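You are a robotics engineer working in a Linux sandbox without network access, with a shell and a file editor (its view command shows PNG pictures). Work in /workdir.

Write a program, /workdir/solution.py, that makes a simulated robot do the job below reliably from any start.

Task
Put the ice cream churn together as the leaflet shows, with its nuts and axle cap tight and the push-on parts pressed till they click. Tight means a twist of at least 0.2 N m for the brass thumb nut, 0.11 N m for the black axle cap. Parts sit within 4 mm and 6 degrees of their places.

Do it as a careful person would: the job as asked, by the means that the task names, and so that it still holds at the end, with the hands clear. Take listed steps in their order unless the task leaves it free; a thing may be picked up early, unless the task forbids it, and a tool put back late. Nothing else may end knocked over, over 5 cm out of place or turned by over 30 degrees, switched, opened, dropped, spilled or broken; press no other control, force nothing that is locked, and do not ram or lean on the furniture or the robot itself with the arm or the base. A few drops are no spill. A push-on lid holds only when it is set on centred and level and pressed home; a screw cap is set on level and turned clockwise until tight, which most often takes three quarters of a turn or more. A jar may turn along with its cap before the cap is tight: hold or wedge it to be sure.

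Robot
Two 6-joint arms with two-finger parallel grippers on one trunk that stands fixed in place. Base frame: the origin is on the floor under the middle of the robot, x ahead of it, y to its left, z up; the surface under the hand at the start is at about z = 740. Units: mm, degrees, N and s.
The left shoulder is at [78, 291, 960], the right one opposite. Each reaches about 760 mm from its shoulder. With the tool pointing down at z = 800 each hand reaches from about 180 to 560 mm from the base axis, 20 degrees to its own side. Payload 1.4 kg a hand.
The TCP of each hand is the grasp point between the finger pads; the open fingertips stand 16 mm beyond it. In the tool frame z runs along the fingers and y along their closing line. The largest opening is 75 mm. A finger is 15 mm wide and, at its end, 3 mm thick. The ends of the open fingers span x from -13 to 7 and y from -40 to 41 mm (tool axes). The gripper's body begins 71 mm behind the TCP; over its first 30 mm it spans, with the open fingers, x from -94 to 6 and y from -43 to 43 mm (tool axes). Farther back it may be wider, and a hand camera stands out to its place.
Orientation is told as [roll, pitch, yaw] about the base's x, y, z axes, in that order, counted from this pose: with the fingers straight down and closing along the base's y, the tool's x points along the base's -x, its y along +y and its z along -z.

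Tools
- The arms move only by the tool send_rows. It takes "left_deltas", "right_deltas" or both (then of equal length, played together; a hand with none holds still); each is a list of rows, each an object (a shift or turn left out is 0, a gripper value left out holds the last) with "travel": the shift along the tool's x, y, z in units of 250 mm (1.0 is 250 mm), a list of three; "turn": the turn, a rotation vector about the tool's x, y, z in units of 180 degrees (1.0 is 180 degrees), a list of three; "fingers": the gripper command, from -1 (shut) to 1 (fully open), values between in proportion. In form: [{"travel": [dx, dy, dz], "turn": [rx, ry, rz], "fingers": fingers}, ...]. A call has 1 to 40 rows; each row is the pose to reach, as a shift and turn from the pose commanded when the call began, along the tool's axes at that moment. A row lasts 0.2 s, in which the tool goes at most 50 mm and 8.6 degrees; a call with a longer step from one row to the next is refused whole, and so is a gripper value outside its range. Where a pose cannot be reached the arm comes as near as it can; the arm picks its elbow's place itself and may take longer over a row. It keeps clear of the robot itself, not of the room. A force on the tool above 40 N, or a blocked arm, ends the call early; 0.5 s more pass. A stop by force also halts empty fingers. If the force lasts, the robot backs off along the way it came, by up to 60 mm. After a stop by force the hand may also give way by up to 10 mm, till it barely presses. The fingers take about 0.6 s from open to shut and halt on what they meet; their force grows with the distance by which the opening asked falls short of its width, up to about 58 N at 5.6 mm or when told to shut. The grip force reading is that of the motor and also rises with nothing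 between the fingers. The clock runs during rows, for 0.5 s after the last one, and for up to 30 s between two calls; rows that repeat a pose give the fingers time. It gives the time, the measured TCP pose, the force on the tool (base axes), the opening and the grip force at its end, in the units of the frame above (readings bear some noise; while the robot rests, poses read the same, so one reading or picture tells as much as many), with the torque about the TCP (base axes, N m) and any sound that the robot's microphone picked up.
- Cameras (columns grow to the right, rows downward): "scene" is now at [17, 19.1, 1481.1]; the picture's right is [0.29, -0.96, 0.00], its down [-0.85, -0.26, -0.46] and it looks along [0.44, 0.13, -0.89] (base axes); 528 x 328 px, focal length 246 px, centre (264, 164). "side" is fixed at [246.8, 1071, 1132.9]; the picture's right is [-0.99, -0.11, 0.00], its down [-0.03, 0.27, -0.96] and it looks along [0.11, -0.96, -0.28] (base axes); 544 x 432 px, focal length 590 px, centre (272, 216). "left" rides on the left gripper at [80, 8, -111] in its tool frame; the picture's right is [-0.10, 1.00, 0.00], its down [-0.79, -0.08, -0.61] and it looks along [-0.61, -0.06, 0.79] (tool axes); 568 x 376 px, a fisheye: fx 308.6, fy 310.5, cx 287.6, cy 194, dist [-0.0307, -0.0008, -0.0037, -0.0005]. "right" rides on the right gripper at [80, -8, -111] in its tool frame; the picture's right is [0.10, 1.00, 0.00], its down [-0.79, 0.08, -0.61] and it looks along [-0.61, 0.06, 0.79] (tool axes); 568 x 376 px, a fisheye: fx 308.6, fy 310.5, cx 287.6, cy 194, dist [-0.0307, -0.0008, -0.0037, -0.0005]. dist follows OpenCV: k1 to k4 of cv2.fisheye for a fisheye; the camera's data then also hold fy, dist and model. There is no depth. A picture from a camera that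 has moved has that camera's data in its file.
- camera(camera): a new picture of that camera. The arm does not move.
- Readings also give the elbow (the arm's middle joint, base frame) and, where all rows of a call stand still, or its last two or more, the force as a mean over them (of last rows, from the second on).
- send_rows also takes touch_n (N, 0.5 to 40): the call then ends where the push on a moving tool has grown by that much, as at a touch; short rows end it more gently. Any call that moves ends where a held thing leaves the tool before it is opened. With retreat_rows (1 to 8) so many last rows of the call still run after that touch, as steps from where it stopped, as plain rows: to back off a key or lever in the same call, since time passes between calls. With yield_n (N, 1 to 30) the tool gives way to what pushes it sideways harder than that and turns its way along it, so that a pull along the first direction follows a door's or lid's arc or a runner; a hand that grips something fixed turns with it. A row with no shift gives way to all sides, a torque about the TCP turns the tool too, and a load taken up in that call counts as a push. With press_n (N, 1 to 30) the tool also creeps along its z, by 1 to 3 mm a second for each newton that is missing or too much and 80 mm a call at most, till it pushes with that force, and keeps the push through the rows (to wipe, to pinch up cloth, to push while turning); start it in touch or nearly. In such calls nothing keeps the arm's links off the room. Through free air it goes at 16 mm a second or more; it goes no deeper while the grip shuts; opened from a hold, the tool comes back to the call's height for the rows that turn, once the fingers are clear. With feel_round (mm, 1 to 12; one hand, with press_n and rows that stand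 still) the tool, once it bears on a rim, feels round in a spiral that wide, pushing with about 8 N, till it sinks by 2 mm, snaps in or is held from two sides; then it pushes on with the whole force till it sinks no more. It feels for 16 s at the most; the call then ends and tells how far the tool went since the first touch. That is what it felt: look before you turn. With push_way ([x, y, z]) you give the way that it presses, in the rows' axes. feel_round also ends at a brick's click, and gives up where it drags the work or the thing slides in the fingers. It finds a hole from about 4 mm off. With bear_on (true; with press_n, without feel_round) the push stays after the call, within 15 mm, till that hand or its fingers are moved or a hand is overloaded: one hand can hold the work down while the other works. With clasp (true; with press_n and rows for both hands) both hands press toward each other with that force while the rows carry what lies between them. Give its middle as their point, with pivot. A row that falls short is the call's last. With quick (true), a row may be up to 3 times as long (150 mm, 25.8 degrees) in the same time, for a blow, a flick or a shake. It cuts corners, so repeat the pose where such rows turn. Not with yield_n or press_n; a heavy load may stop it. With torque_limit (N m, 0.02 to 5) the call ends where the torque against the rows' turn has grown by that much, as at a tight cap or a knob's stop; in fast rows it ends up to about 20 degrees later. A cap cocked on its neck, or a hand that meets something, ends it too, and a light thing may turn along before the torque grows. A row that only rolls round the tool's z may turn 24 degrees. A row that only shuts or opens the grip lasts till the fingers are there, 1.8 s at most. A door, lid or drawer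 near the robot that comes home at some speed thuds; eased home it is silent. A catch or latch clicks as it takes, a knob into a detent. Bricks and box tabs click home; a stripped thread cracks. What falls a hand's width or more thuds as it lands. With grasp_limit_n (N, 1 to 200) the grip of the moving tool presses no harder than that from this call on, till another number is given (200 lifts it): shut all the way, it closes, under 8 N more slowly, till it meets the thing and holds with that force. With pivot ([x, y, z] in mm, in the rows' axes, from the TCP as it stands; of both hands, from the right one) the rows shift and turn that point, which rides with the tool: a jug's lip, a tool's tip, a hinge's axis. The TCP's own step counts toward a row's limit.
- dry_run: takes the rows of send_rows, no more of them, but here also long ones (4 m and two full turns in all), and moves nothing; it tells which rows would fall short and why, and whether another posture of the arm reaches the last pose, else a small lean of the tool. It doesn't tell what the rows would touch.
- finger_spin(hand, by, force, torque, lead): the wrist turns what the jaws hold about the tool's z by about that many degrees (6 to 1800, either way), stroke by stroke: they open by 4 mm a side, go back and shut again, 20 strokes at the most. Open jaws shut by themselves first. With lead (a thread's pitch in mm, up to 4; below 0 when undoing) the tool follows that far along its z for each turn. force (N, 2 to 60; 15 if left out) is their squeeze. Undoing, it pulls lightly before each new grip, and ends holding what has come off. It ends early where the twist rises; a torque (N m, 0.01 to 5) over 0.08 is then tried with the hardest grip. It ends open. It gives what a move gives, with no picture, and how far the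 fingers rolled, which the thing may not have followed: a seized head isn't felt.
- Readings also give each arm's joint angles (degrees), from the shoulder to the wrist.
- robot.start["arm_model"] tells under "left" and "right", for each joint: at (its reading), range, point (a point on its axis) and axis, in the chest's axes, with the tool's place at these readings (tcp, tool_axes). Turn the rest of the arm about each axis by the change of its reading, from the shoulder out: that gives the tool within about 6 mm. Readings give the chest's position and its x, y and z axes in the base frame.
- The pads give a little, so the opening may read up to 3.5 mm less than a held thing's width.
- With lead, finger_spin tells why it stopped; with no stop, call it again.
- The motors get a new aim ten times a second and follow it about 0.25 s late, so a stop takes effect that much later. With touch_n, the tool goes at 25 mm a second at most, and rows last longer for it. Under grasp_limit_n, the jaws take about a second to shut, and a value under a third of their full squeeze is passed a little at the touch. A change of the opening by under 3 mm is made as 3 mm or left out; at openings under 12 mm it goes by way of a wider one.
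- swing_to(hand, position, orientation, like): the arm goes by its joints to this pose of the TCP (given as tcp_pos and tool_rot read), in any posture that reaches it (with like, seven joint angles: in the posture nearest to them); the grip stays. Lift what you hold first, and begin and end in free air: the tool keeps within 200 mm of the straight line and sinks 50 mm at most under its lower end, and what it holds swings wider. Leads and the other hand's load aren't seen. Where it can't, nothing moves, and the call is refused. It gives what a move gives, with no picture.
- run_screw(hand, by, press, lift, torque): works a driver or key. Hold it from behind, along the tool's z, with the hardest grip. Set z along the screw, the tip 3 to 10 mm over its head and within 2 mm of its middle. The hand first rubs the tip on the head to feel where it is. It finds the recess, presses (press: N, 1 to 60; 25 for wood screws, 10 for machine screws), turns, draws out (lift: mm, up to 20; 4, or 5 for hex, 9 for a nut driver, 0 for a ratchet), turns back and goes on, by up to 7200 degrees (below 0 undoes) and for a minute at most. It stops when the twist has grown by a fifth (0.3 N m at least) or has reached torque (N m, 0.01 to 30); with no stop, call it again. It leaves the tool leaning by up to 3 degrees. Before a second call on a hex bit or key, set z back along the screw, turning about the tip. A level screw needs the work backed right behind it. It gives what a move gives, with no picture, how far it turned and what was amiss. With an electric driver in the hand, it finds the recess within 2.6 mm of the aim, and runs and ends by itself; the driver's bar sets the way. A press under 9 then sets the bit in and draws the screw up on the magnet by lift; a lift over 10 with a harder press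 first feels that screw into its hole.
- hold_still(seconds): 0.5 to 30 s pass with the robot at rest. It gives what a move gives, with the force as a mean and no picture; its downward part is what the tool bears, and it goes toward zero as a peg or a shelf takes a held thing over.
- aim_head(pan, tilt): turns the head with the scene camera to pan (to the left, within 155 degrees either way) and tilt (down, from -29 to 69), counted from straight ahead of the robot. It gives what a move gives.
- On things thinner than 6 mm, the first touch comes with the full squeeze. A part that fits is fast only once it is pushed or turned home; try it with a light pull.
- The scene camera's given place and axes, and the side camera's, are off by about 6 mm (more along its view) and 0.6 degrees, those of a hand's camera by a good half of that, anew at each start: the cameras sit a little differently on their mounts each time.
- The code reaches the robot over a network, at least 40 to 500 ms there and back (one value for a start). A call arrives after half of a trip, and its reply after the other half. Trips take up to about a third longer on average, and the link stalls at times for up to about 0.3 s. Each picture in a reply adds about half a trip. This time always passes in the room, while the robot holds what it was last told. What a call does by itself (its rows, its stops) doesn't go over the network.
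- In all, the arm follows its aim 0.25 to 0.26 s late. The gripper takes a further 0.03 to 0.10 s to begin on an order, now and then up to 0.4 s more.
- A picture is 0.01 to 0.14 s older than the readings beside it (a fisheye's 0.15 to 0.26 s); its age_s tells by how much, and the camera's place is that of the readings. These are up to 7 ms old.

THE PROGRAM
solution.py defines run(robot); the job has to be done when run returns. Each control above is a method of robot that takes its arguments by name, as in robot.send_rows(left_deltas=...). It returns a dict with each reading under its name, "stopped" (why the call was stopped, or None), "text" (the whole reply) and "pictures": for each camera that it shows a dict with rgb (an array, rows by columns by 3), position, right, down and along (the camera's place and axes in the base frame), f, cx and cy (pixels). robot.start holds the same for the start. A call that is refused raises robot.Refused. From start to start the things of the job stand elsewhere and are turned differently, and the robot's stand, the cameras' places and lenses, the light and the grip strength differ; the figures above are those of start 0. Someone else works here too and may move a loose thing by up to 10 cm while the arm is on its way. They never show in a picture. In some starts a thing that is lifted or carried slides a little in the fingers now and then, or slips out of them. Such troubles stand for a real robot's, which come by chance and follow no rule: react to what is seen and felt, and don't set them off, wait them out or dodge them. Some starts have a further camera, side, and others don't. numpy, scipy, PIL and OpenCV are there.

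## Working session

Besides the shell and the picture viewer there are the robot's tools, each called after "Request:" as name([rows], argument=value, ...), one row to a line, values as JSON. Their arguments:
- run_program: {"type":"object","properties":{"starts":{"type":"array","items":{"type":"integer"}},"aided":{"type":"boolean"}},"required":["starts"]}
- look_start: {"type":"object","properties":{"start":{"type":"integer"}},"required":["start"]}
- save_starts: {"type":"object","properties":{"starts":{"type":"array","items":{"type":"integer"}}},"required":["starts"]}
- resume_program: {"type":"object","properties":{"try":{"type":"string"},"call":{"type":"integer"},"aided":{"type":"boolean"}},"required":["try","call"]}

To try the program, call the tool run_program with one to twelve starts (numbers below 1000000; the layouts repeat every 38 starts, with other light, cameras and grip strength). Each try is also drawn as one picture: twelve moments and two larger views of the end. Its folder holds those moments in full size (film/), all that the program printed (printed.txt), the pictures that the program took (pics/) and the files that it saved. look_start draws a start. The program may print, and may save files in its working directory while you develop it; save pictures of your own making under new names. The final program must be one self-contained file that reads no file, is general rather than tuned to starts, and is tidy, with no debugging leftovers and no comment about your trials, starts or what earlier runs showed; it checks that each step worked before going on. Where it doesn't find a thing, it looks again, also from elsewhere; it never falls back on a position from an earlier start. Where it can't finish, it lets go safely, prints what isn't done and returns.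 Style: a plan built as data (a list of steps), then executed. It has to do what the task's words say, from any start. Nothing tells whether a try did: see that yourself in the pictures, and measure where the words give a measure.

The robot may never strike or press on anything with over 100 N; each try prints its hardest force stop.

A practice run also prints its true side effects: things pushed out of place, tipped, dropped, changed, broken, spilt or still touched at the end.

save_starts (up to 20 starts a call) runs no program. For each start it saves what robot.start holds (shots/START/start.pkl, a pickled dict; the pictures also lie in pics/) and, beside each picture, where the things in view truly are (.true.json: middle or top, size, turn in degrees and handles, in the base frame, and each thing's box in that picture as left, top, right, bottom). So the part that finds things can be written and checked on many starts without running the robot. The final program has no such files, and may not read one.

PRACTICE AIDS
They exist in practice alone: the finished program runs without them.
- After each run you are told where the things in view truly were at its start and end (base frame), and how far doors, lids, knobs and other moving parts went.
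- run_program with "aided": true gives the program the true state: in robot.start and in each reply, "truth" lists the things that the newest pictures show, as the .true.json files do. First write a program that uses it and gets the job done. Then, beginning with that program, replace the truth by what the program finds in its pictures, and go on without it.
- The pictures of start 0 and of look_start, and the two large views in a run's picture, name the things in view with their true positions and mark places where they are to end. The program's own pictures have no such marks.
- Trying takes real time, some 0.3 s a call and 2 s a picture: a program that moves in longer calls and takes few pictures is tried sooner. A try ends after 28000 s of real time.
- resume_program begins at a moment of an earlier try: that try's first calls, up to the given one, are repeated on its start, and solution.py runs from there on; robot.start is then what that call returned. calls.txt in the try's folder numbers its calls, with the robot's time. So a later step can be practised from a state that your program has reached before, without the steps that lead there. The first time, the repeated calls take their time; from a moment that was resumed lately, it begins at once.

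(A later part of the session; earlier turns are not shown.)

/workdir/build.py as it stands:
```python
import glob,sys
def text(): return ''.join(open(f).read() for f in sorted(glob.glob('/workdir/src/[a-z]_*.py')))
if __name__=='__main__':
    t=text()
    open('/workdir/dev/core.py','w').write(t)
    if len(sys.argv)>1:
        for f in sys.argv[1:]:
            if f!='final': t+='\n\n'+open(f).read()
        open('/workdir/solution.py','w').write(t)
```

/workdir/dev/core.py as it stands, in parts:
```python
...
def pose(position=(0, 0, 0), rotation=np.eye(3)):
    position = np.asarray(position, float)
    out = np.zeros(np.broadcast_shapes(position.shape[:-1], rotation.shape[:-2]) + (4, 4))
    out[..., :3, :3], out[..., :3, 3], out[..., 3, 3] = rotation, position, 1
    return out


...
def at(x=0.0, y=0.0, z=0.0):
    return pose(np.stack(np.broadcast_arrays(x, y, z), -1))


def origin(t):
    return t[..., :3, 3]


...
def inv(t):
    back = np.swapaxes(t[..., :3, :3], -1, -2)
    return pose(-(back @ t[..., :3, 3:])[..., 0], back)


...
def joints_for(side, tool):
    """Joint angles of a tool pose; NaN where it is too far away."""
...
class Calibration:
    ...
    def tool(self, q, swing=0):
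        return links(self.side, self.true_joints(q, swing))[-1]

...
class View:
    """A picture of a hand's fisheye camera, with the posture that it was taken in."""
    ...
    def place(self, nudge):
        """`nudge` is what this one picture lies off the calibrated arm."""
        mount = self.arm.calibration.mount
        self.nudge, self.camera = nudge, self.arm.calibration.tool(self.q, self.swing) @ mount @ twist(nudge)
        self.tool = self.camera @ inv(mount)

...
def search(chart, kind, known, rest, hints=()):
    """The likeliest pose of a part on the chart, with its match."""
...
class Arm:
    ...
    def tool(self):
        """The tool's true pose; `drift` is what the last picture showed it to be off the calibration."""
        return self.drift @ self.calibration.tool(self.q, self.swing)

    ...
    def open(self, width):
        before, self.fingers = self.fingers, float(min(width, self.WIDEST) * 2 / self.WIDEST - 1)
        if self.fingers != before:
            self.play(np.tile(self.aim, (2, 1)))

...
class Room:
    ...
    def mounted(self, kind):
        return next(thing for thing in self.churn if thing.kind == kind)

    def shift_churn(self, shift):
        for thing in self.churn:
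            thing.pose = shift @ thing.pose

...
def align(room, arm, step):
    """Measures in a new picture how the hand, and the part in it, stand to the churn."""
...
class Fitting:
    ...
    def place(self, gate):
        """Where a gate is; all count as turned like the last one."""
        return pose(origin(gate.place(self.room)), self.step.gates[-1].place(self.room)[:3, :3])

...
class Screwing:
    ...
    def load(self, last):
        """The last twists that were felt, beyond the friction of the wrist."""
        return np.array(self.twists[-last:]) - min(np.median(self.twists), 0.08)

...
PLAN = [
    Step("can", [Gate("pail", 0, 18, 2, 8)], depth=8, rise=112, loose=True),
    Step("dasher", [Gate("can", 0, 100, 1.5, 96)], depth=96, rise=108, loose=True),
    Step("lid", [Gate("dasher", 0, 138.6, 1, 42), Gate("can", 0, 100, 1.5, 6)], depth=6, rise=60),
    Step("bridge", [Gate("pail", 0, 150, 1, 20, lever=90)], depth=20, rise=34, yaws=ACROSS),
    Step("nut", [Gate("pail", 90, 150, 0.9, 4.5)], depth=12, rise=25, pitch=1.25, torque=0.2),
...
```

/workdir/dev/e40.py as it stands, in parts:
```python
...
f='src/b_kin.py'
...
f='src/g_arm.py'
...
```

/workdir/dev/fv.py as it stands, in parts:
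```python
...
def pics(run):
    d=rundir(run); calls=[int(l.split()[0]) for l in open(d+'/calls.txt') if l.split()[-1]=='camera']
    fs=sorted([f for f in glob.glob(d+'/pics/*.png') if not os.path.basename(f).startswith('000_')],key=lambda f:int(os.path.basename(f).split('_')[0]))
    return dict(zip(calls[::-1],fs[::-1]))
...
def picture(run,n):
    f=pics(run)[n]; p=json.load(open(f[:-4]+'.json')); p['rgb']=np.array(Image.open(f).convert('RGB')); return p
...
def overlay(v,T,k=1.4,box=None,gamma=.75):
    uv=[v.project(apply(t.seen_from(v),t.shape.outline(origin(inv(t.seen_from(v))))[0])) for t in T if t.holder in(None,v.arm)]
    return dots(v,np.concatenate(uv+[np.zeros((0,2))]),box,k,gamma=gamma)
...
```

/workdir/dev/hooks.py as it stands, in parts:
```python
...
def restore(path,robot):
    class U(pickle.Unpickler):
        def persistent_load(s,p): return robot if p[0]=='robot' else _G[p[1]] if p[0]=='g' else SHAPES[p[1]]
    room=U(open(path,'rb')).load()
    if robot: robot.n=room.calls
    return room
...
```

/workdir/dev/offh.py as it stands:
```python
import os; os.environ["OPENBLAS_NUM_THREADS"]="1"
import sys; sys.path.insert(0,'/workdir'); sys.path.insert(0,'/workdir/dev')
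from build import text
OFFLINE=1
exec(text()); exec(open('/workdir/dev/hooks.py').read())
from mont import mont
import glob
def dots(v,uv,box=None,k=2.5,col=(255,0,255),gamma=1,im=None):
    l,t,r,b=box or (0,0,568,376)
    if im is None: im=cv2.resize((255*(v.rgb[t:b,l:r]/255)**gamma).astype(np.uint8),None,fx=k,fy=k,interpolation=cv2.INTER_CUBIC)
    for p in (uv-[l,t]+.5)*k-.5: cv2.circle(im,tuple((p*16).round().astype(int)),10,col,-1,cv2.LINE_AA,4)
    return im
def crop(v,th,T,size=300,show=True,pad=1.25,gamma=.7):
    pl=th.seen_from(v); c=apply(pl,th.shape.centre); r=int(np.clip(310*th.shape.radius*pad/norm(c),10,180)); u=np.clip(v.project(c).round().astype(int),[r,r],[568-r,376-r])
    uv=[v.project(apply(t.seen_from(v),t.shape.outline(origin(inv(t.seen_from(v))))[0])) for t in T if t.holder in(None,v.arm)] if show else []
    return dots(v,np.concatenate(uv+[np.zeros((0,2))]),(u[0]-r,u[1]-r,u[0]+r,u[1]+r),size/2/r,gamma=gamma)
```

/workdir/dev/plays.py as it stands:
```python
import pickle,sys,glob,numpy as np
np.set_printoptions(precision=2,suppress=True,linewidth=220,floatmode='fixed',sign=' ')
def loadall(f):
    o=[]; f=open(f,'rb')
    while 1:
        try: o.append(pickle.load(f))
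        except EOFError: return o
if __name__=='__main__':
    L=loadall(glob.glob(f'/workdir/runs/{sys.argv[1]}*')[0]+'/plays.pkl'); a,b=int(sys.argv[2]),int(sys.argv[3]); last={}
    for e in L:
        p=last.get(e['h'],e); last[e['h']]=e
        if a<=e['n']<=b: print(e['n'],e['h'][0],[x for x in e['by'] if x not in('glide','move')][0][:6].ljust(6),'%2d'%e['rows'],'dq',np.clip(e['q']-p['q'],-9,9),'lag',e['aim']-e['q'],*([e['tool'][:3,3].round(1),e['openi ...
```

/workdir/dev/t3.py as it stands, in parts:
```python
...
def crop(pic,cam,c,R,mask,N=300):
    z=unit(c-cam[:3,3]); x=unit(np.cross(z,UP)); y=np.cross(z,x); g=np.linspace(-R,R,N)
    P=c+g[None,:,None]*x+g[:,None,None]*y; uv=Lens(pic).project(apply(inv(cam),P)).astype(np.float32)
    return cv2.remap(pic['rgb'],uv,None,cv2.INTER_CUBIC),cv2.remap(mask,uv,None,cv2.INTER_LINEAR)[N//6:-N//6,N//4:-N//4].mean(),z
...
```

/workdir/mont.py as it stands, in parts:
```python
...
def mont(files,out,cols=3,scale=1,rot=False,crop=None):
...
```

```bash
cd /workdir; tail -32 runs/039_start201/calls.txt | tr '\n' ';'; echo; ls runs/039_start201/pics | tail -8; ls runs/039_start201 runs/039_start201/film; cat mont.py; python3 build.py dev/hooks.py dev/main.py
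```

```text
206 401.4 s send_rows;207 403.6 s send_rows;208 403.8 s camera;209 406.2 s send_rows;210 406.4 s camera;211 409.8 s send_rows;212 410.0 s camera;213 411.7 s send_rows;214 414.4 s send_rows;215 414.6 s camera;216 416.7 s send_rows;217 418.9 s send_rows;218 421.3 s send_rows;219 423.6 s send_rows;220 425.9 s send_rows;221 426.3 s camera;222 428.2 s send_rows;223 429.1 s swing_to;224 429.9 s swing_to;225 432.8 s send_rows;226 434.1 s send_rows;227 437.4 s send_rows;228 438.8 s send_rows;229 442.0 s send_rows;230 443.3 s send_rows;231 446.4 s send_rows;232 447.7 s send_rows;233 450.8 s send_rows;234 452.1 s send_rows;235 455.1 s send_rows;236 456.4 s send_rows;237 459.7 s send_rows;
246_left.json
246_left.png
249_left.json
249_left.png
252_left.json
252_left.png
258_left.json
258_left.png
runs/039_start201:
calls.txt
film
film.png
pics
printed.txt
solution.py

runs/039_start201/film:
00_0s.png
01_25s.png
02_41s.png
03_64s.png
04_90s.png
05_138s.png
06_177s.png
07_208s.png
08_264s.png
09_331s.png
10_387s.png
11_460s.png
import sys
from PIL import Image, ImageDraw
def mont(files,out,cols=3,scale=1,rot=False,crop=None):
    ims=[Image.open(f).convert('RGB') if isinstance(f,str) else Image.fromarray(f) for f in files]
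    if crop: ims=[i.crop(crop) for i in ims]
    if rot: ims=[i.rotate(180) for i in ims]
    ims=[i.resize((int(i.width*scale),int(i.height*scale)),Image.LANCZOS) for i in ims]
    W=max(i.width for i in ims);H=max(i.height for i in ims)
    m=Image.new('RGB',(W*min(cols,len(ims)),H*((len(ims)+cols-1)//cols)))
    for i,im in enumerate(ims):
        m.paste(im,((i%cols)*W,(i//cols)*H))
        if isinstance(files[i],str): ImageDraw.Draw(m).text(((i%cols)*W+3,(i//cols)*H+3),files[i].split('/')[-1],fill=(255,0,255))
    m.save(out)
if __name__=='__main__':
    import argparse
    p=argparse.ArgumentParser(); p.add_argument('f',nargs='+'); p.add_argument('-c',type=int,default=3); p.add_argument('-s',type=float,default=1); p.add_argument('-r',action='store_true'); p.add_argument('-o',default='v/a.png'); p.add_argument('-k',default=None)
    a=p.parse_args(); mont(a.f,a.o,a.c,a.s,a.r,tuple(map(int,a.k.split(','))) if a.k else None)
```

View /workdir/runs/039_start201/film.png

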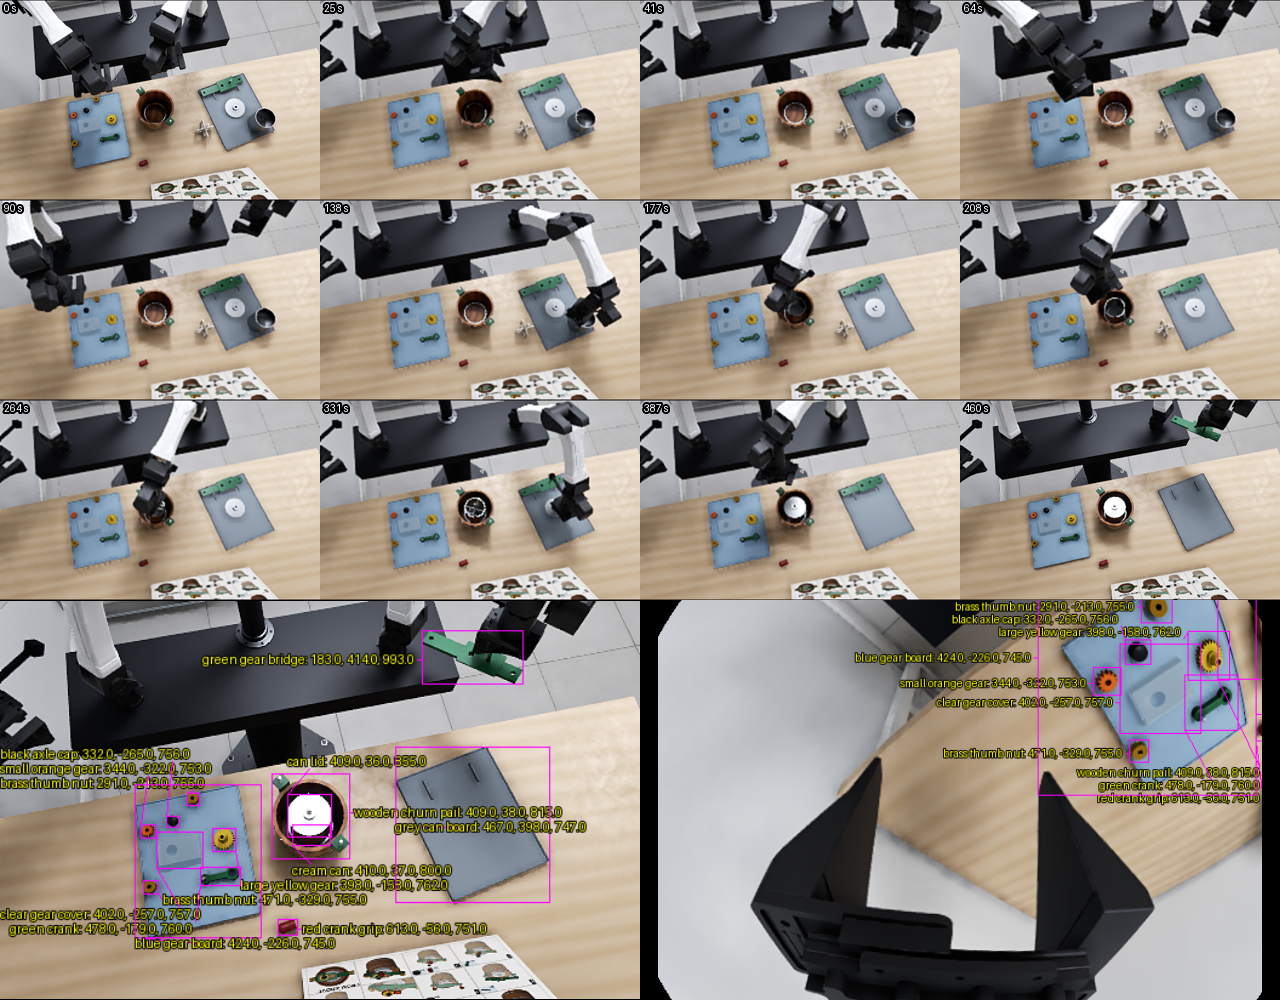

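```bash
cd /workdir && ls runs/039_start207/film; grep -n "camera" runs/039_start207/calls.txt | awk '{print $1,$2}' | tail -230 | head -60 | tr '\n' ';'; ls runs/039_start207/pics/*.png | sed 's/.*\///' | sort -n | tail -215 | head -40 | tr '\n' ' '
```

```text
00_0s.png
01_51s.png
02_152s.png
03_236s.png
04_366s.png
05_565s.png
06_865s.png
07_1065s.png
08_1312s.png
09_1618s.png
10_2098s.png
11_2547s.png
685:685 1354.1;691:691 1364.7;694:694 1370.8;703:703 1389.1;710:710 1405.3;716:716 1417.3;719:719 1424.1;721:721 1428.6;723:723 1434.5;725:725 1437.8;727:727 1440.5;729:729 1442.8;735:735 1457.2;739:739 1466.8;749:749 1487.4;760:760 1510.1;763:763 1516.9;765:765 1519.8;767:767 1524.5;769:769 1528.4;771:771 1531.0;774:774 1535.3;780:780 1547.3;783:783 1554.2;792:792 1578.7;802:802 1598.5;812:812 1618.2;814:814 1621.5;816:816 1625.6;818:818 1631.3;820:820 1634.3;822:822 1637.6;825:825 1641.6;831:831 1654.7;834:834 1662.0;843:843 1683.1;853:853 1704.2;863:863 1731.2;873:873 1754.1;880:880 1769.4;890:890 1789.5;892:892 1793.0;894:894 1795.5;896:896 1800.4;898:898 1805.1;900:900 1808.4;902:902 1812.5;905:905 1818.8;907:907 1822.0;909:909 1825.4;911:911 1828.7;913:913 1831.2;916:916 1838.4;918:918 1841.5;920:920 1844.4;922:922 1846.8;924:924 1849.3;927:927 1857.3;929:929 1859.8;931:931 1862.3;820_right.png 823_right.png 825_right.png 827_right.png 829_right.png 831_right.png 835_right.png 841_right.png 844_right.png 853_right.png 863_right.png 874_right.png 876_right.png 878_right.png 880_right.png 882_right.png 884_right.png 887_right.png 893_right.png 896_right.png 905_right.png 916_right.png 926_right.png 936_right.png 943_left.png 953_left.png 955_left.png 958_left.png 960_left.png 962_left.png 964_left.png 966_left.png 969_left.png 971_left.png 973_left.png 975_left.png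 977_left.png 980_left.png 982_left.png 984_left.png 
```

```bash
cd /workdir/runs/039_start207/pics && python3 /workdir/mont.py 887_right.png 893_right.png 896_right.png 905_right.png 916_right.png 926_right.png 936_right.png 943_left.png 953_left.png -c 3 -k 130,40,450,280 -s 1.4 -o /workdir/v/a.png
```

```text
(no output)
```

View /workdir/v/a.png

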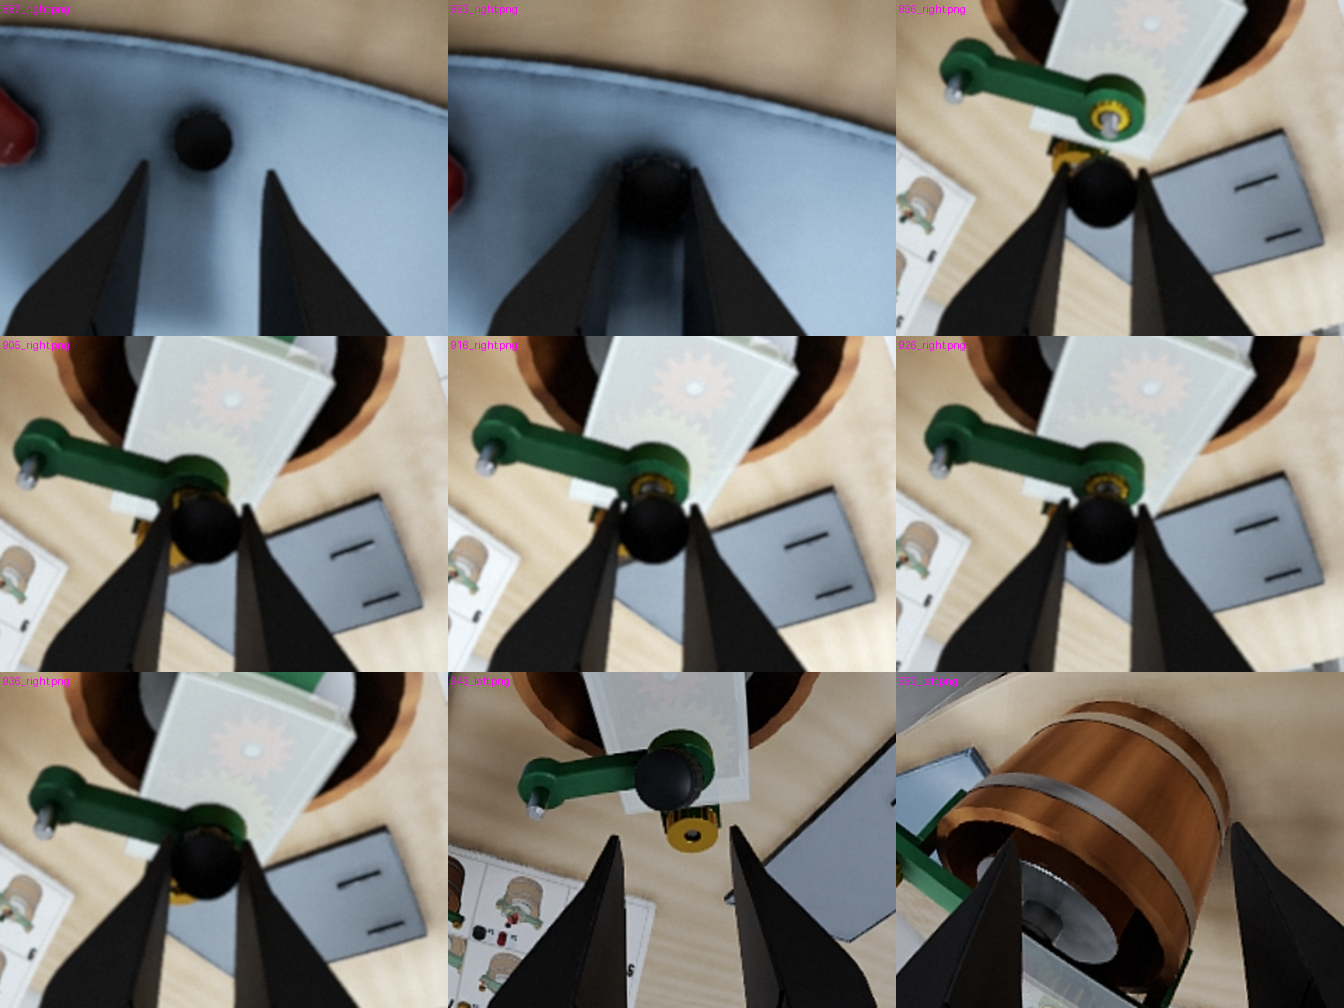

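Request:
run_program(starts=[201,207], aided=true)

```text
start 201: the program ran to its end; ended at 2092 s after 1060 calls; force stops 0; side effects: none; picture: runs/040_start201/film.png
truly, at the start (base frame, mm): wooden churn pail middle [409.0, 38.0, 815.0], turned 31.0 degrees; cream can middle [545.0, 472.0, 798.0], turned -80.0 degrees; white dasher middle [530.0, 227.0, 809.0], turned -87.0 degrees; can lid middle [459.0, 396.0, 759.0], turned -80.0 degrees; green gear bridge middle [346.0, 366.0, 780.0], turned 100.0 degrees; large yellow gear middle [398.0, -158.0, 762.0], turned -89.0 degrees; brass thumb nut middle [471.0, -329.0, 755.0], turned -20.0 degrees; brass thumb nut middle [291.0, -213.0, 755.0], turned 90.0 degrees; small orange gear middle [344.0, -322.0, 753.0], turned -111.0 degrees; clear gear cover middle [402.0, -257.0, 757.0], turned -89.0 degrees; green crank middle [478.0, -179.0, 760.0], turned 1.0 degrees; black axle cap middle [332.0, -265.0, 756.0], turned -163.0 degrees; red crank grip middle [613.0, -56.0, 751.0], turned 12.0 degrees; blue gear board middle [424.0, -226.0, 745.0], turned -89.0 degrees; grey can board middle [467.0, 398.0, 747.0], turned -80.0 degrees
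truly, at the end (base frame, mm): wooden churn pail middle [409.0, 38.0, 815.0], turned 30.0 degrees; cream can middle [409.0, 37.0, 800.0], turned -97.0 degrees; white dasher middle [408.0, 38.0, 823.0], turned -119.0 degrees; can lid middle [408.0, 38.0, 855.0], turned -151.0 degrees; green gear bridge middle [408.0, 38.0, 895.0], turned -150.0 degrees; large yellow gear middle [376.0, 20.0, 896.0], turned -89.0 degrees; brass thumb nut middle [487.0, 83.0, 885.0], turned 81.0 degrees; brass thumb nut middle [331.0, -7.0, 885.0], turned -139.0 degrees; small orange gear middle [408.0, 38.0, 887.0], turned -99.0 degrees; clear gear cover middle [389.0, 27.0, 888.0], turned -150.0 degrees; green crank middle [362.0, 45.0, 910.0], turned -150.0 degrees; black axle cap middle [376.0, 20.0, 919.0], turned -7.0 degrees; red crank grip middle [346.0, 73.0, 927.0], turned 70.0 degrees; grey can board middle [467.0, 398.0, 747.0], turned -80.0 degrees; blue gear board middle [424.0, -226.0, 745.0], turned -89.0 degrees
The churn is put together.

start 207: the program ran to its end; ended at 2481 s after 1218 calls; force stops 0; side effects: none; picture: runs/040_start207/film.png
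truly, at the start (base frame, mm): wooden churn pail middle [500.0, 61.0, 815.0], turned -142.0 degrees; cream can middle [619.0, 439.0, 798.0], turned -91.0 degrees; white dasher middle [618.0, 319.0, 817.0], turned -91.0 degrees; can lid middle [520.0, 381.0, 759.0], turned -91.0 degrees; green gear bridge middle [394.0, 455.0, 778.0], turned -111.0 degrees; large yellow gear middle [452.0, -150.0, 762.0], turned -91.0 degrees; brass thumb nut middle [385.0, -154.0, 755.0], turned 180.0 degrees; brass thumb nut middle [368.0, -254.0, 755.0], turned 154.0 degrees; small orange gear middle [378.0, -300.0, 753.0], turned -150.0 degrees; clear gear cover middle [454.0, -249.0, 757.0], turned -91.0 degrees; green crank middle [532.0, -173.0, 760.0], turned -1.0 degrees; black axle cap middle [510.0, -302.0, 756.0], turned 92.0 degrees; red crank grip middle [594.0, -301.0, 760.0], turned -36.0 degrees; blue gear board middle [476.0, -218.0, 745.0], turned -91.0 degrees; grey can board middle [528.0, 380.0, 747.0], turned -91.0 degrees
truly, at the end (base frame, mm): wooden churn pail middle [396.0, 29.0, 815.0], turned -144.0 degrees; cream can middle [395.0, 29.0, 800.0], turned -129.0 degrees; white dasher middle [395.0, 30.0, 823.0], turned -127.0 degrees; can lid middle [395.0, 30.0, 855.0], turned 170.0 degrees; green gear bridge middle [394.0, 29.0, 895.0], turned 36.0 degrees; large yellow gear middle [423.0, 50.0, 896.0], turned -123.0 degrees; brass thumb nut middle [468.0, 82.0, 885.0], turned 68.0 degrees; brass thumb nut middle [323.0, -24.0, 885.0], turned -83.0 degrees; small orange gear middle [395.0, 30.0, 887.0], turned 53.0 degrees; clear gear cover middle [412.0, 42.0, 888.0], turned 37.0 degrees; green crank middle [440.0, 27.0, 910.0], turned 36.0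 degrees; black axle cap middle [423.0, 50.0, 919.0], turned -78.0 degrees; red crank grip middle [459.0, 1.0, 927.0], turned -73.0 degrees; grey can board middle [528.0, 380.0, 747.0], turned -91.0 degrees; blue gear board middle [476.0, -218.0, 745.0], turned -91.0 degrees
grip: the grip does not go on
The churn is put together.
```

```bash
cd /workdir && cat runs/039_start207/pics/905_right.json | tr -d '\n ' | cut -c1-700; echo; n=$(grep -n "fit cap" runs/040_start207/log.txt | head -1 | awk '{print $2}'); grep -A14 "fit cap" runs/040_start207/log.txt | cut -c1-170; echo; grep -A40 "fit grip" runs/040_start207/log.txt | grep -v "bear\|search" | head -60| cut -c1-170
```

```text
{"position":[352.8,-40.9,1023.9],"right":[-0.8394,0.5432,-0.0198],"down":[0.3152,0.516,0.7965],"along":[0.4429,0.6623,-0.6043],"f":308.6,"cx":287.6,"cy":194.0,"fy":310.5,"dist":[-0.0307,-0.0008,-0.0037,-0.0005],"model":"fisheye","age_s":0.22}

 867  1723 == fit cap cpu 61
 870  1732     follow [-0.3  0.1 -0.2  0.4 -1.7  0.2] m 0.26
 870  1732  approach cap (425.9 42.9 939.4 y-159 t2.1 m0.26) T(426 45 939 y-79 t1) drift [-0.9 -0.4 -0.3 -0.   0.2  0. ] q [ 32.  49.  48.  80.  70. 101.]
 871  1735   lower 9.0 [ 1.2 -0.5 11.4  0.2]
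 879  1753   poke aim [ 5.8 -1.5  0. ] got [ 2.9  0.1 -1.8  0.1] tilt 1.0 m 0.27/0.43 T(426 52 928 y-79 t3)
 889  1780   poke aim [ 5.8 -1.5 -0. ] got [ 8.6 -0.9 -1.5  0.2] tilt 0.9 m 0.38/0.42 T(431 55 928 y-79 t3)
 899  1802     follow [ 3.1 -0.1  0.7  0.7  3.3  0.4] m 0.34
 899  1802   poke aim [-0.1  0.1 -0. ] got [ 0.7  3.4 -6.4 -0. ] tilt 3.5 m 0.34/0.44 T(423 50 923 y-79 t0)
 899  1802  release cap (422.2 51.6 923.1 y-159 t3.5 m0.34) T(423 50 923 y-79 t0)
 902  1808  screw left 46 15.0
 911  1833   stroke 135 False 22.9 6 T(423 50 922 y147 t0) T(396 29 815 y-144 t0)
 916  1844   stroke 270 False 22.9 4 T(423 50 922 y11 t0) T(396 29 815 y-144 t0)
 921  1856   stroke 405 False 23.1 2 T(423 50 921 y-125 t0) T(396 29 815 y-144 t0)
 926  1867   stroke 540 False 22.9 4 T(423 50 921 y99 t0) T(396 29 815 y-144 t0)
 931  1879   stroke 675 False 23.1 4 T(423 50 921 y-37 t0) T(396 29 815 y-144 t0)

1010  2039 == fit grip cpu 66
1013  2045  approach grip (461.3 0.8 949.1 y-176 t0.4 m0.46) T(461 -1 951 y-63 t9) drift [ 0.1  1.2  0.5 -0.2  0.2 -0. ] q [20. 50. 53. 76. 48. 90.]
1014  2048   lower 9.0 [-0.2 -1.3  3.7 -0.2]
1022  2069   poke aim [ 0.1 -0.   0. ] got [ 0.1 -1.  -3.1 -0. ] tilt 0.7 m 0.48/0.37 T(458 -2 942 y-62 t9)
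1032  2089   poke aim [-0.1 -0.8 -0.9] got [-0.2 -0.9 -3.2 -1. ] tilt 1.1 m 0.47/0.38 T(458 -2 941 y-63 t8)
1042  2110   poke aim [ 0.3 -1.  -0.8] got [ 0.4 -3.5 -3.1 -1.2] tilt 1.8 m 0.46/0.37 T(457 -4 942 y-63 t8)
1052  2133   poke aim [-0.8 -1.  -1. ] got [-2.2 -2.2 -3.6 -1. ] tilt 1.3 m 0.50/0.38 T(456 -1 941 y-63 t8)
1062  2155   poke aim [ 0.5  0.7 -0.1] got [-0.1 -1.  -3.3 -0.1] tilt 0.8 m 0.50/0.39 T(458 -1 941 y-62 t9)
1072  2176   poke aim [ 1.3 -0.6 -0.2] got [ 1.4 -1.2 -3.2  0. ] tilt 0.2 m 0.49/0.38 T(459 -3 942 y-62 t9)
1082  2197   poke aim [-0.3  0.5 -0.8] got [ 0.2  0.6 -3.4 -1.1] tilt 1.1 m 0.45/0.39 T(460 -1 941 y-63 t8)
1092  2221   poke aim [-1.6  0.4  0.3] got [-0.8  0.4 -3.5  0. ] tilt 0.9 m 0.44/0.38 T(459 0 941 y-62 t8)
1102  2242   poke aim [-0.5 -1.1  0.1] got [ 0.4 -0.4 -3.3 -0.1] tilt 0.3 m 0.48/0.39 T(459 -2 942 y-62 t9)
1112  2262   poke aim [0.3 2.2 0.2] got [-0.   1.4 -3.4 -0.1] tilt 1.4 m 0.44/0.39 T(460 0 941 y-62 t8)
1122  2283   poke aim [1.9 1.1 1.1] got [ 2.5  2.7 -3.   1.1] tilt 0.1 m 0.50/0.38 T(462 -1 942 y-61 t9)
1132  2304   poke aim [-2.1  1.   1. ] got [-0.5 -0.4 -3.3  0.4] tilt 1.8 m 0.46/0.39 T(459 -1 941 y-61 t8)
1140  2321   poke aim [-0.8  2.4  0.5] got [ 0.6  1.8 -3.3  0.5] tilt 0.2 m 0.47/0.39 T(460 0 942 y-62 t9)
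1150  2341   poke aim [ 0.7 -1.   0.7] got [ 1.6 -1.  -3.2  0.9] tilt 1.0 m 0.47/0.38 T(458 -3 942 y-61 t10)
1150  2341 !! trouble the grip does not go on ['run', 'run', 'persist', 'carry_out', 'run', 'entries']
1150  2341  recover
1156  2355  release grip (376.5 -187.5 766.9 y180 t0.3 m0.54) T(379 -188 769 y-67 t9)
1166  2372  churn 0.35 pail (395.1 27.9 815.5 y36 t0.5 m0.53) T(396 29 815 y-144 t0)
1166  2372 == 11 grip cpu 74
1166  2372  plan right cost 3.4 hold (0, 0, 20) tilt 25 direct
1172  2386  inspect grip (379.6 -192.5 767.3 y-5 t0.2 m0.48) T(381 -191 767 y-67 t0)
1172  2386  plan right cost 3.3 hold (0, 0, 20) tilt 25 direct
1178  2401  hold grip (379.7 -192.3 767.4 y-5 t0.3 m0.48) T(381 -191 767 y-67 t0) lock 0.47 off [-0.79  0.35  0.59] 22.3
1180  2403  picked [-1.   0.1  0.5 -0.2 -0.2  0.1] far 0.5 m 0.45
1180  2403 == fit grip cpu 75
1182  2407  approach grip (458.4 3.6 959.6 y-10 t1.8 m0.59) T(457 3 960 y-73 t1) drift [-0.5  0.   0.3  0.1 -0.   0.1] q [37. 37. 58. 58. 90.  2.]
1183  2409   lower 9.0 [-1.6  0.4 12.2  0.3]
1191  2424   poke aim [0.1 0.1 0. ] got [ 0.5 -0.8 -1.3 -0. ] tilt 0.2 m 0.47/0.38 T(457 -1 941 y-73 t1)
1201  2443   poke aim [-0.3  0.6 -0.1] got [  0.2  -0.  -14.1  -0. ] tilt 2.4 m 0.46/0.37 T(458 1 928 y-73 t2)
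1204  2449       said ['heard: snap']
1204  2449  straighten T(440 27 910 y35 t2)
1206  2452  straightened grip (460.0 1.7 927.6 y-10 t1.7 m0.45) T(459 2 928 y-73 t2)
1206  2452  release grip (460.0 1.7 927.6 y-10 t1.7 m0.45) T(459 2 928 y-73 t2)
1217  2475  churn 0.36 pail (395.2 28.1 815.5 y36 t0.2 m0.45) T(396 29 815 y-144 t0) grip (459.4 0.1 927.8 y-11 t0.4 m0.43) T(459 1 927 y-73 t2)
1218  2481 END cpu 78
```

```bash
cd /workdir/dev && cat fv.py | head -50; sed -n 1,25p t50.py; ls ../runs/040_start207/*.pkl | tr '\n' ' ' | sed 's/..\/runs\/040_start207\///g'
```

```text
"""python3 dev/fv.py RUN call [call...] : whole-picture overlays of the last fit that used that view"""
from offh import *
from plays import loadall
import json
from PIL import Image
class A: drift=np.eye(4)
def rundir(r): return glob.glob(f'/workdir/runs/{r}*')[0] if '_' not in r else f'/workdir/runs/{r.replace("_","_start")}'
@cache
def pics(run):
    d=rundir(run); calls=[int(l.split()[0]) for l in open(d+'/calls.txt') if l.split()[-1]=='camera']
    fs=sorted([f for f in glob.glob(d+'/pics/*.png') if not os.path.basename(f).startswith('000_')],key=lambda f:int(os.path.basename(f).split('_')[0]))
    return dict(zip(calls[::-1],fs[::-1]))
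@cache
def fitsof(run): return loadall(rundir(run)+'/fits.pkl')
def picture(run,n):
    f=pics(run)[n]; p=json.load(open(f[:-4]+'.json')); p['rgb']=np.array(Image.open(f).convert('RGB')); return p
def getfit(run,f):
    arms={}; V=[]
    for v in f['views']:
        if v['n'] not in pics(run): continue
        a=arms.setdefault(v['h'],A()); a.name=v['h']; a.side=SIDES[a.name]; a.calibration=Calibration(a.side,*v['cal']); a.q=v['q']; a.swing=v['swing']; a.opening=v['opening']
        w=View(a,picture(run,v['n'])); w.place(v['nudge']); w.truth=v['truth']; w.n=v['n']; V.append(w)
    T=[]
    for t in f['things']:
        th=Thing(t['kind'],t['pose']); th.holder=t['holder'] and arms.get(t['holder'],A()); th.fit=t['fit']; th.match=t['match']; th.farther=t.get('farther',0); th.expect(*t['prior']); T.append(th)
    return V,T
def lastfit(run,n,by=None): return [f for f in fitsof(run) if f['views'][-1]['n']==n and by in (None,f['by'])][-1]
def overlay(v,T,k=1.4,box=None,gamma=.75):
    uv=[v.project(apply(t.seen_from(v),t.shape.outline(origin(inv(t.seen_from(v))))[0])) for t in T if t.holder in(None,v.arm)]
    return dots(v,np.concatenate(uv+[np.zeros((0,2))]),box,k,gamma=gamma)
if __name__=='__main__':
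    ims=[]
    for a in sys.argv[1:]:
        if '_' in a: run=a; continue
        V,T=getfit(run,lastfit(run,int(a))); v=V[-1]
        T2=[t for t in T if t.fit or t.holder]
        print(a,[(t.kind,round(t.match,2),t.visible(v,T).shape[1]) for t in T2])
        ims.append(overlay(v,T2))
    mont(ims,'/workdir/v/a.png',2)
from fv import *
for d in sorted(glob.glob('/workdir/runs/03[456]*')):
    try: F=loadall(d+'/fits.pkl')
    except Exception: continue
    G={}
    for f in F:
        if f['by']=='fit_in_hand': G.setdefault(f['views'][-1]['n'],[]).append([t for t in f['things'] if t['fit']][0])
    for n,L in G.items():
        c=SHAPES[L[0]['kind']].centre; m=[t['match']*(.92 if i%2 else 1) for i,t in enumerate(L)]; b=np.argmax(m)
        off=norm(apply(L[b]['pose'],c)-apply(L[0]['pose'],c))
        if off>2: print(d[14:],n,L[0]['kind'],'%.1f'%off,' '.join('%.2f'%t['match'] for t in L))
fits.pkl plays.pkl s1010.pkl s104.pkl s1166.pkl s1180.pkl s142.pkl s158.pkl s206.pkl s221.pkl s260.pkl s276.pkl s316.pkl s333.pkl s473.pkl s491.pkl s57.pkl s646.pkl s665.pkl s689.pkl s705.pkl s734.pkl s748.pkl s812.pkl s828.pkl s853.pkl s867.pkl s988.pkl 
```

```bash
cd /workdir/dev && cat > t63.py <<'EOF'
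from fv import *
def setview(arm,f,opening):
    p=json.load(open(f[:-4]+'.json')); p['rgb']=np.array(Image.open(f).convert('RGB'))
    u,_,v=np.linalg.svd(np.transpose([p['right'],p['down'],p['along']]))
    j=json.load(open(os.path.dirname(f)+'/000_%s.json'%arm.name))
    k=arm.side
    M=pose((80,8*k,-111),np.transpose([[-0.10*k,1,0],[-0.79,-0.08*k,-0.61],[-0.61,-0.06*k,0.79]]))
    a,_,b=np.linalg.svd(M[:3,:3]); M[:3,:3]=a@b
    arm.q=joints_for(arm.side,pose(p['position'],u@v)@inv(M)); arm.opening=opening; arm.picture=lambda:p
if __name__=='__main__':
    room=restore('/workdir/runs/040_start207/s867.pkl',None); arm=room.arms[1]; step=PLAN[10]; part=arm.held
    room.shift_churn(at(-1,-1)); p0=part.pose; ims=[]; V=[]
    look=arm.look; arm.look=lambda:(V.append(View(arm,arm.picture())),V[-1])[1]
    for n in 896,905,916,926,936:
        setview(arm,f'/workdir/runs/039_start207/pics/{n}_right.png',23); align(room,arm,step)
        g=step.gates[0].place(room)
        print(n,origin(inv(g)@arm.tool@part.pose),'frozen',origin(inv(g)@arm.tool@p0),'raw',origin(inv(g)@arm.calibration.tool(arm.q)@p0),part.match)
        ims.append(overlay(V[-1],[part,room.mounted('crank')],4,(230,120,330,215),.45))
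    mont(ims,'/workdir/v/a.png',3)
EOF
python3 t63.py
```

```text
896 [  6.92   0.96  19.87] frozen [  5.93   0.80  18.74] raw [  5.48   2.53  19.14] 0.5959158524735461
905 [-0.80  5.60 -0.42] frozen [-1.75  5.54 -1.40] raw [-1.84  7.17 -1.67] 0.3814255706671835
916 [ 4.09  2.41  2.39] frozen [ 3.20  2.35  1.42] raw [ 2.96  3.80  1.28] 0.4244390689367008
926 [ 4.46  0.08  2.71] frozen [ 3.65 -0.10  1.70] raw [ 3.54  0.23  1.45] 0.4482604708086675
936 [-2.34 -1.65 -3.26] frozen [-3.15 -1.86 -4.22] raw [-3.18 -0.56 -4.52] 0.3790114114621912
```

View /workdir/v/a.png

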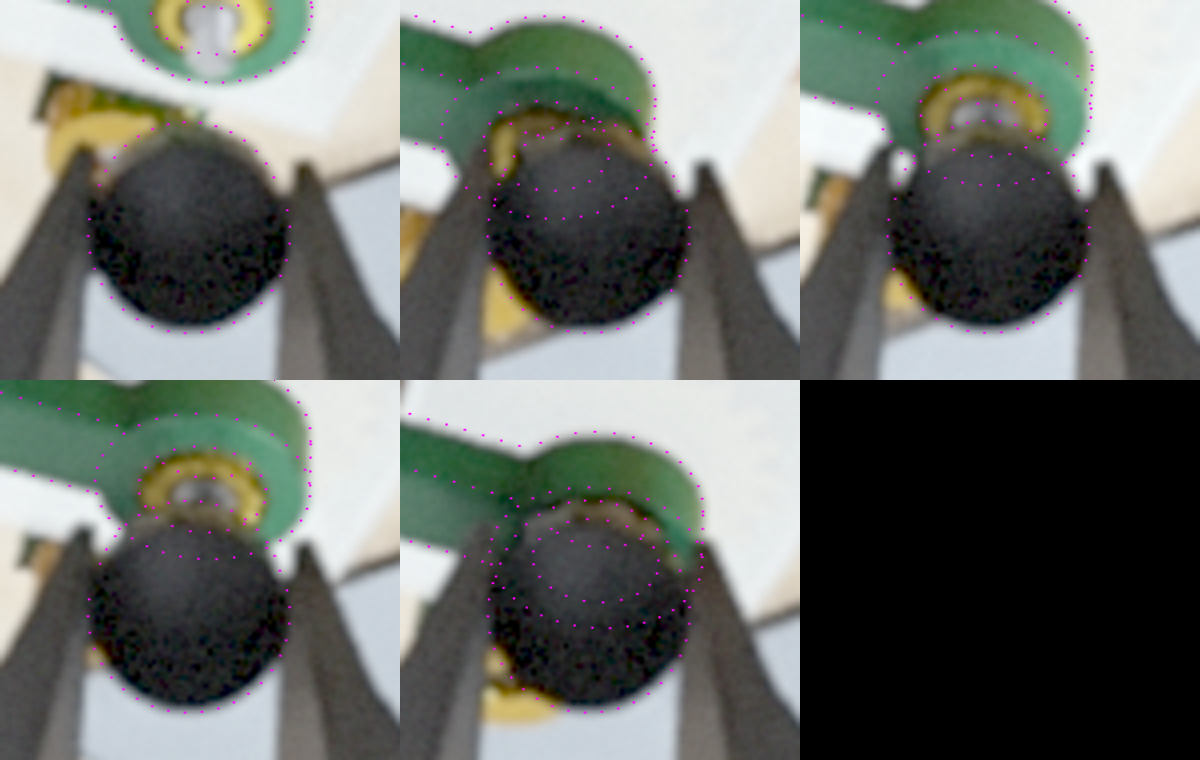

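```bash
cd /workdir/dev && cat > t64.py <<'EOF'
import glob,re,collections,numpy as np,sys
from plays import loadall
np.set_printoptions(precision=1,suppress=True,linewidth=200)
H=collections.defaultdict(collections.Counter); rises=[]
for d in sorted(glob.glob('/workdir/runs/03[678]_*')+glob.glob('/workdir/runs/040_*')):
    P={e['n']:e for e in loadall(d+'/plays.pkl')}
    for l in open(d+'/log.txt'):
        if m:=re.search('== fit (.*) cpu',l): kind=m[1]
        if 'poke aim' in l and (m:=re.search(r'got \[(.*?)\].*T\(\S+ \S+ (\d+)',l)):
            n=int(l.split()[0]); got=np.array(m[1].split(),float); z=int(m[2]); H[kind][z]+=1
            if all(n-k in P for k in (1,2,3)):
                s,a,b=P[n-3],P[n-2],P[n-1]; rise=b['tool'][2,3]-a['tool'][2,3]; rises.append((rise,a['q'][2]-s['q'][2]))
                if kind in('nut','cap') and z>{'nut':898,'cap':928}[kind]: print(d[14:],n,kind,z,got[:3],'lead dq',a['q']-s['q'],'bear dq',b['q']-a['q'],'rise %.1f'%rise)
for k in 'nut','cap','small gear','crank','grip': print(k,sorted(H[k].items()))
rises=np.array(rises); print(len(rises),np.percentile(rises,[0,1,5,50,95,99,100],axis=0).T)
EOF
python3 t64.py
```

```text
038_start112 322 nut 899 [-3.1  3.9  1.3] lead dq [ 0.1  0.8 -0.2  0.1 -0.0 -0.0] bear dq [-0.0 -0.1  0.1 -0.2  0.2  0.1] rise -0.4
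nut [(893, 73), (894, 3), (895, 2), (896, 2), (897, 14), (898, 69), (899, 1)]
cap [(923, 38), (924, 1), (926, 2), (927, 18), (928, 26)]
small gear [(888, 4), (889, 28), (890, 3), (891, 1), (893, 1), (895, 3), (896, 10), (897, 4), (898, 4)]
crank [(910, 1), (911, 12), (912, 19), (913, 3), (914, 1), (915, 1), (916, 1), (922, 2)]
grip [(928, 21), (929, 5), (930, 4), (931, 2), (932, 4), (935, 1), (941, 11), (942, 8), (943, 1)]
814 [[-12.9 -10.6  -8.4  -1.3  -0.1   0.0   0.3]
 [ -1.0  -0.6  -0.3   0.0   0.4   0.7   1.3]]
```

```bash
cd /workdir/dev && cat > t65.py <<'EOF'
from fv import *
fs=['/workdir/runs/039_start207/pics/%d_right.png'%n for n in (893,896,926)]+[pics('040_207')[n] for n in (866,870,899)]
ims=[np.uint8(255*(np.array(Image.open(f).convert('RGB').crop((235,130,320,220)))/255.)**.45) for f in fs]
mont(ims,'/workdir/v/a.png',3,4)
EOF
python3 t65.py; cat slides.py | head -30
```

```text
import glob,re,numpy as np,sys
for f in sorted(glob.glob(f'/workdir/runs/{sys.argv[1]}*/log.txt')):
    L=open(f).read().split('\n'); part=''
    for i,l in enumerate(L):
        if '==' in l: part=l.split('==')[1].split('cpu')[0]
        m=re.search(r'follow \[(.*)\] m (.*)',l)
        if m:
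            v=np.array(m[1].split(),float)
            if np.linalg.norm(v[:3])>3.5: print(f[14:-8].replace('start',''),l[:5],part,v[[0,2,4]],m[2],'|',re.sub(' +',' ',L[i+1][11:])[:95])
```

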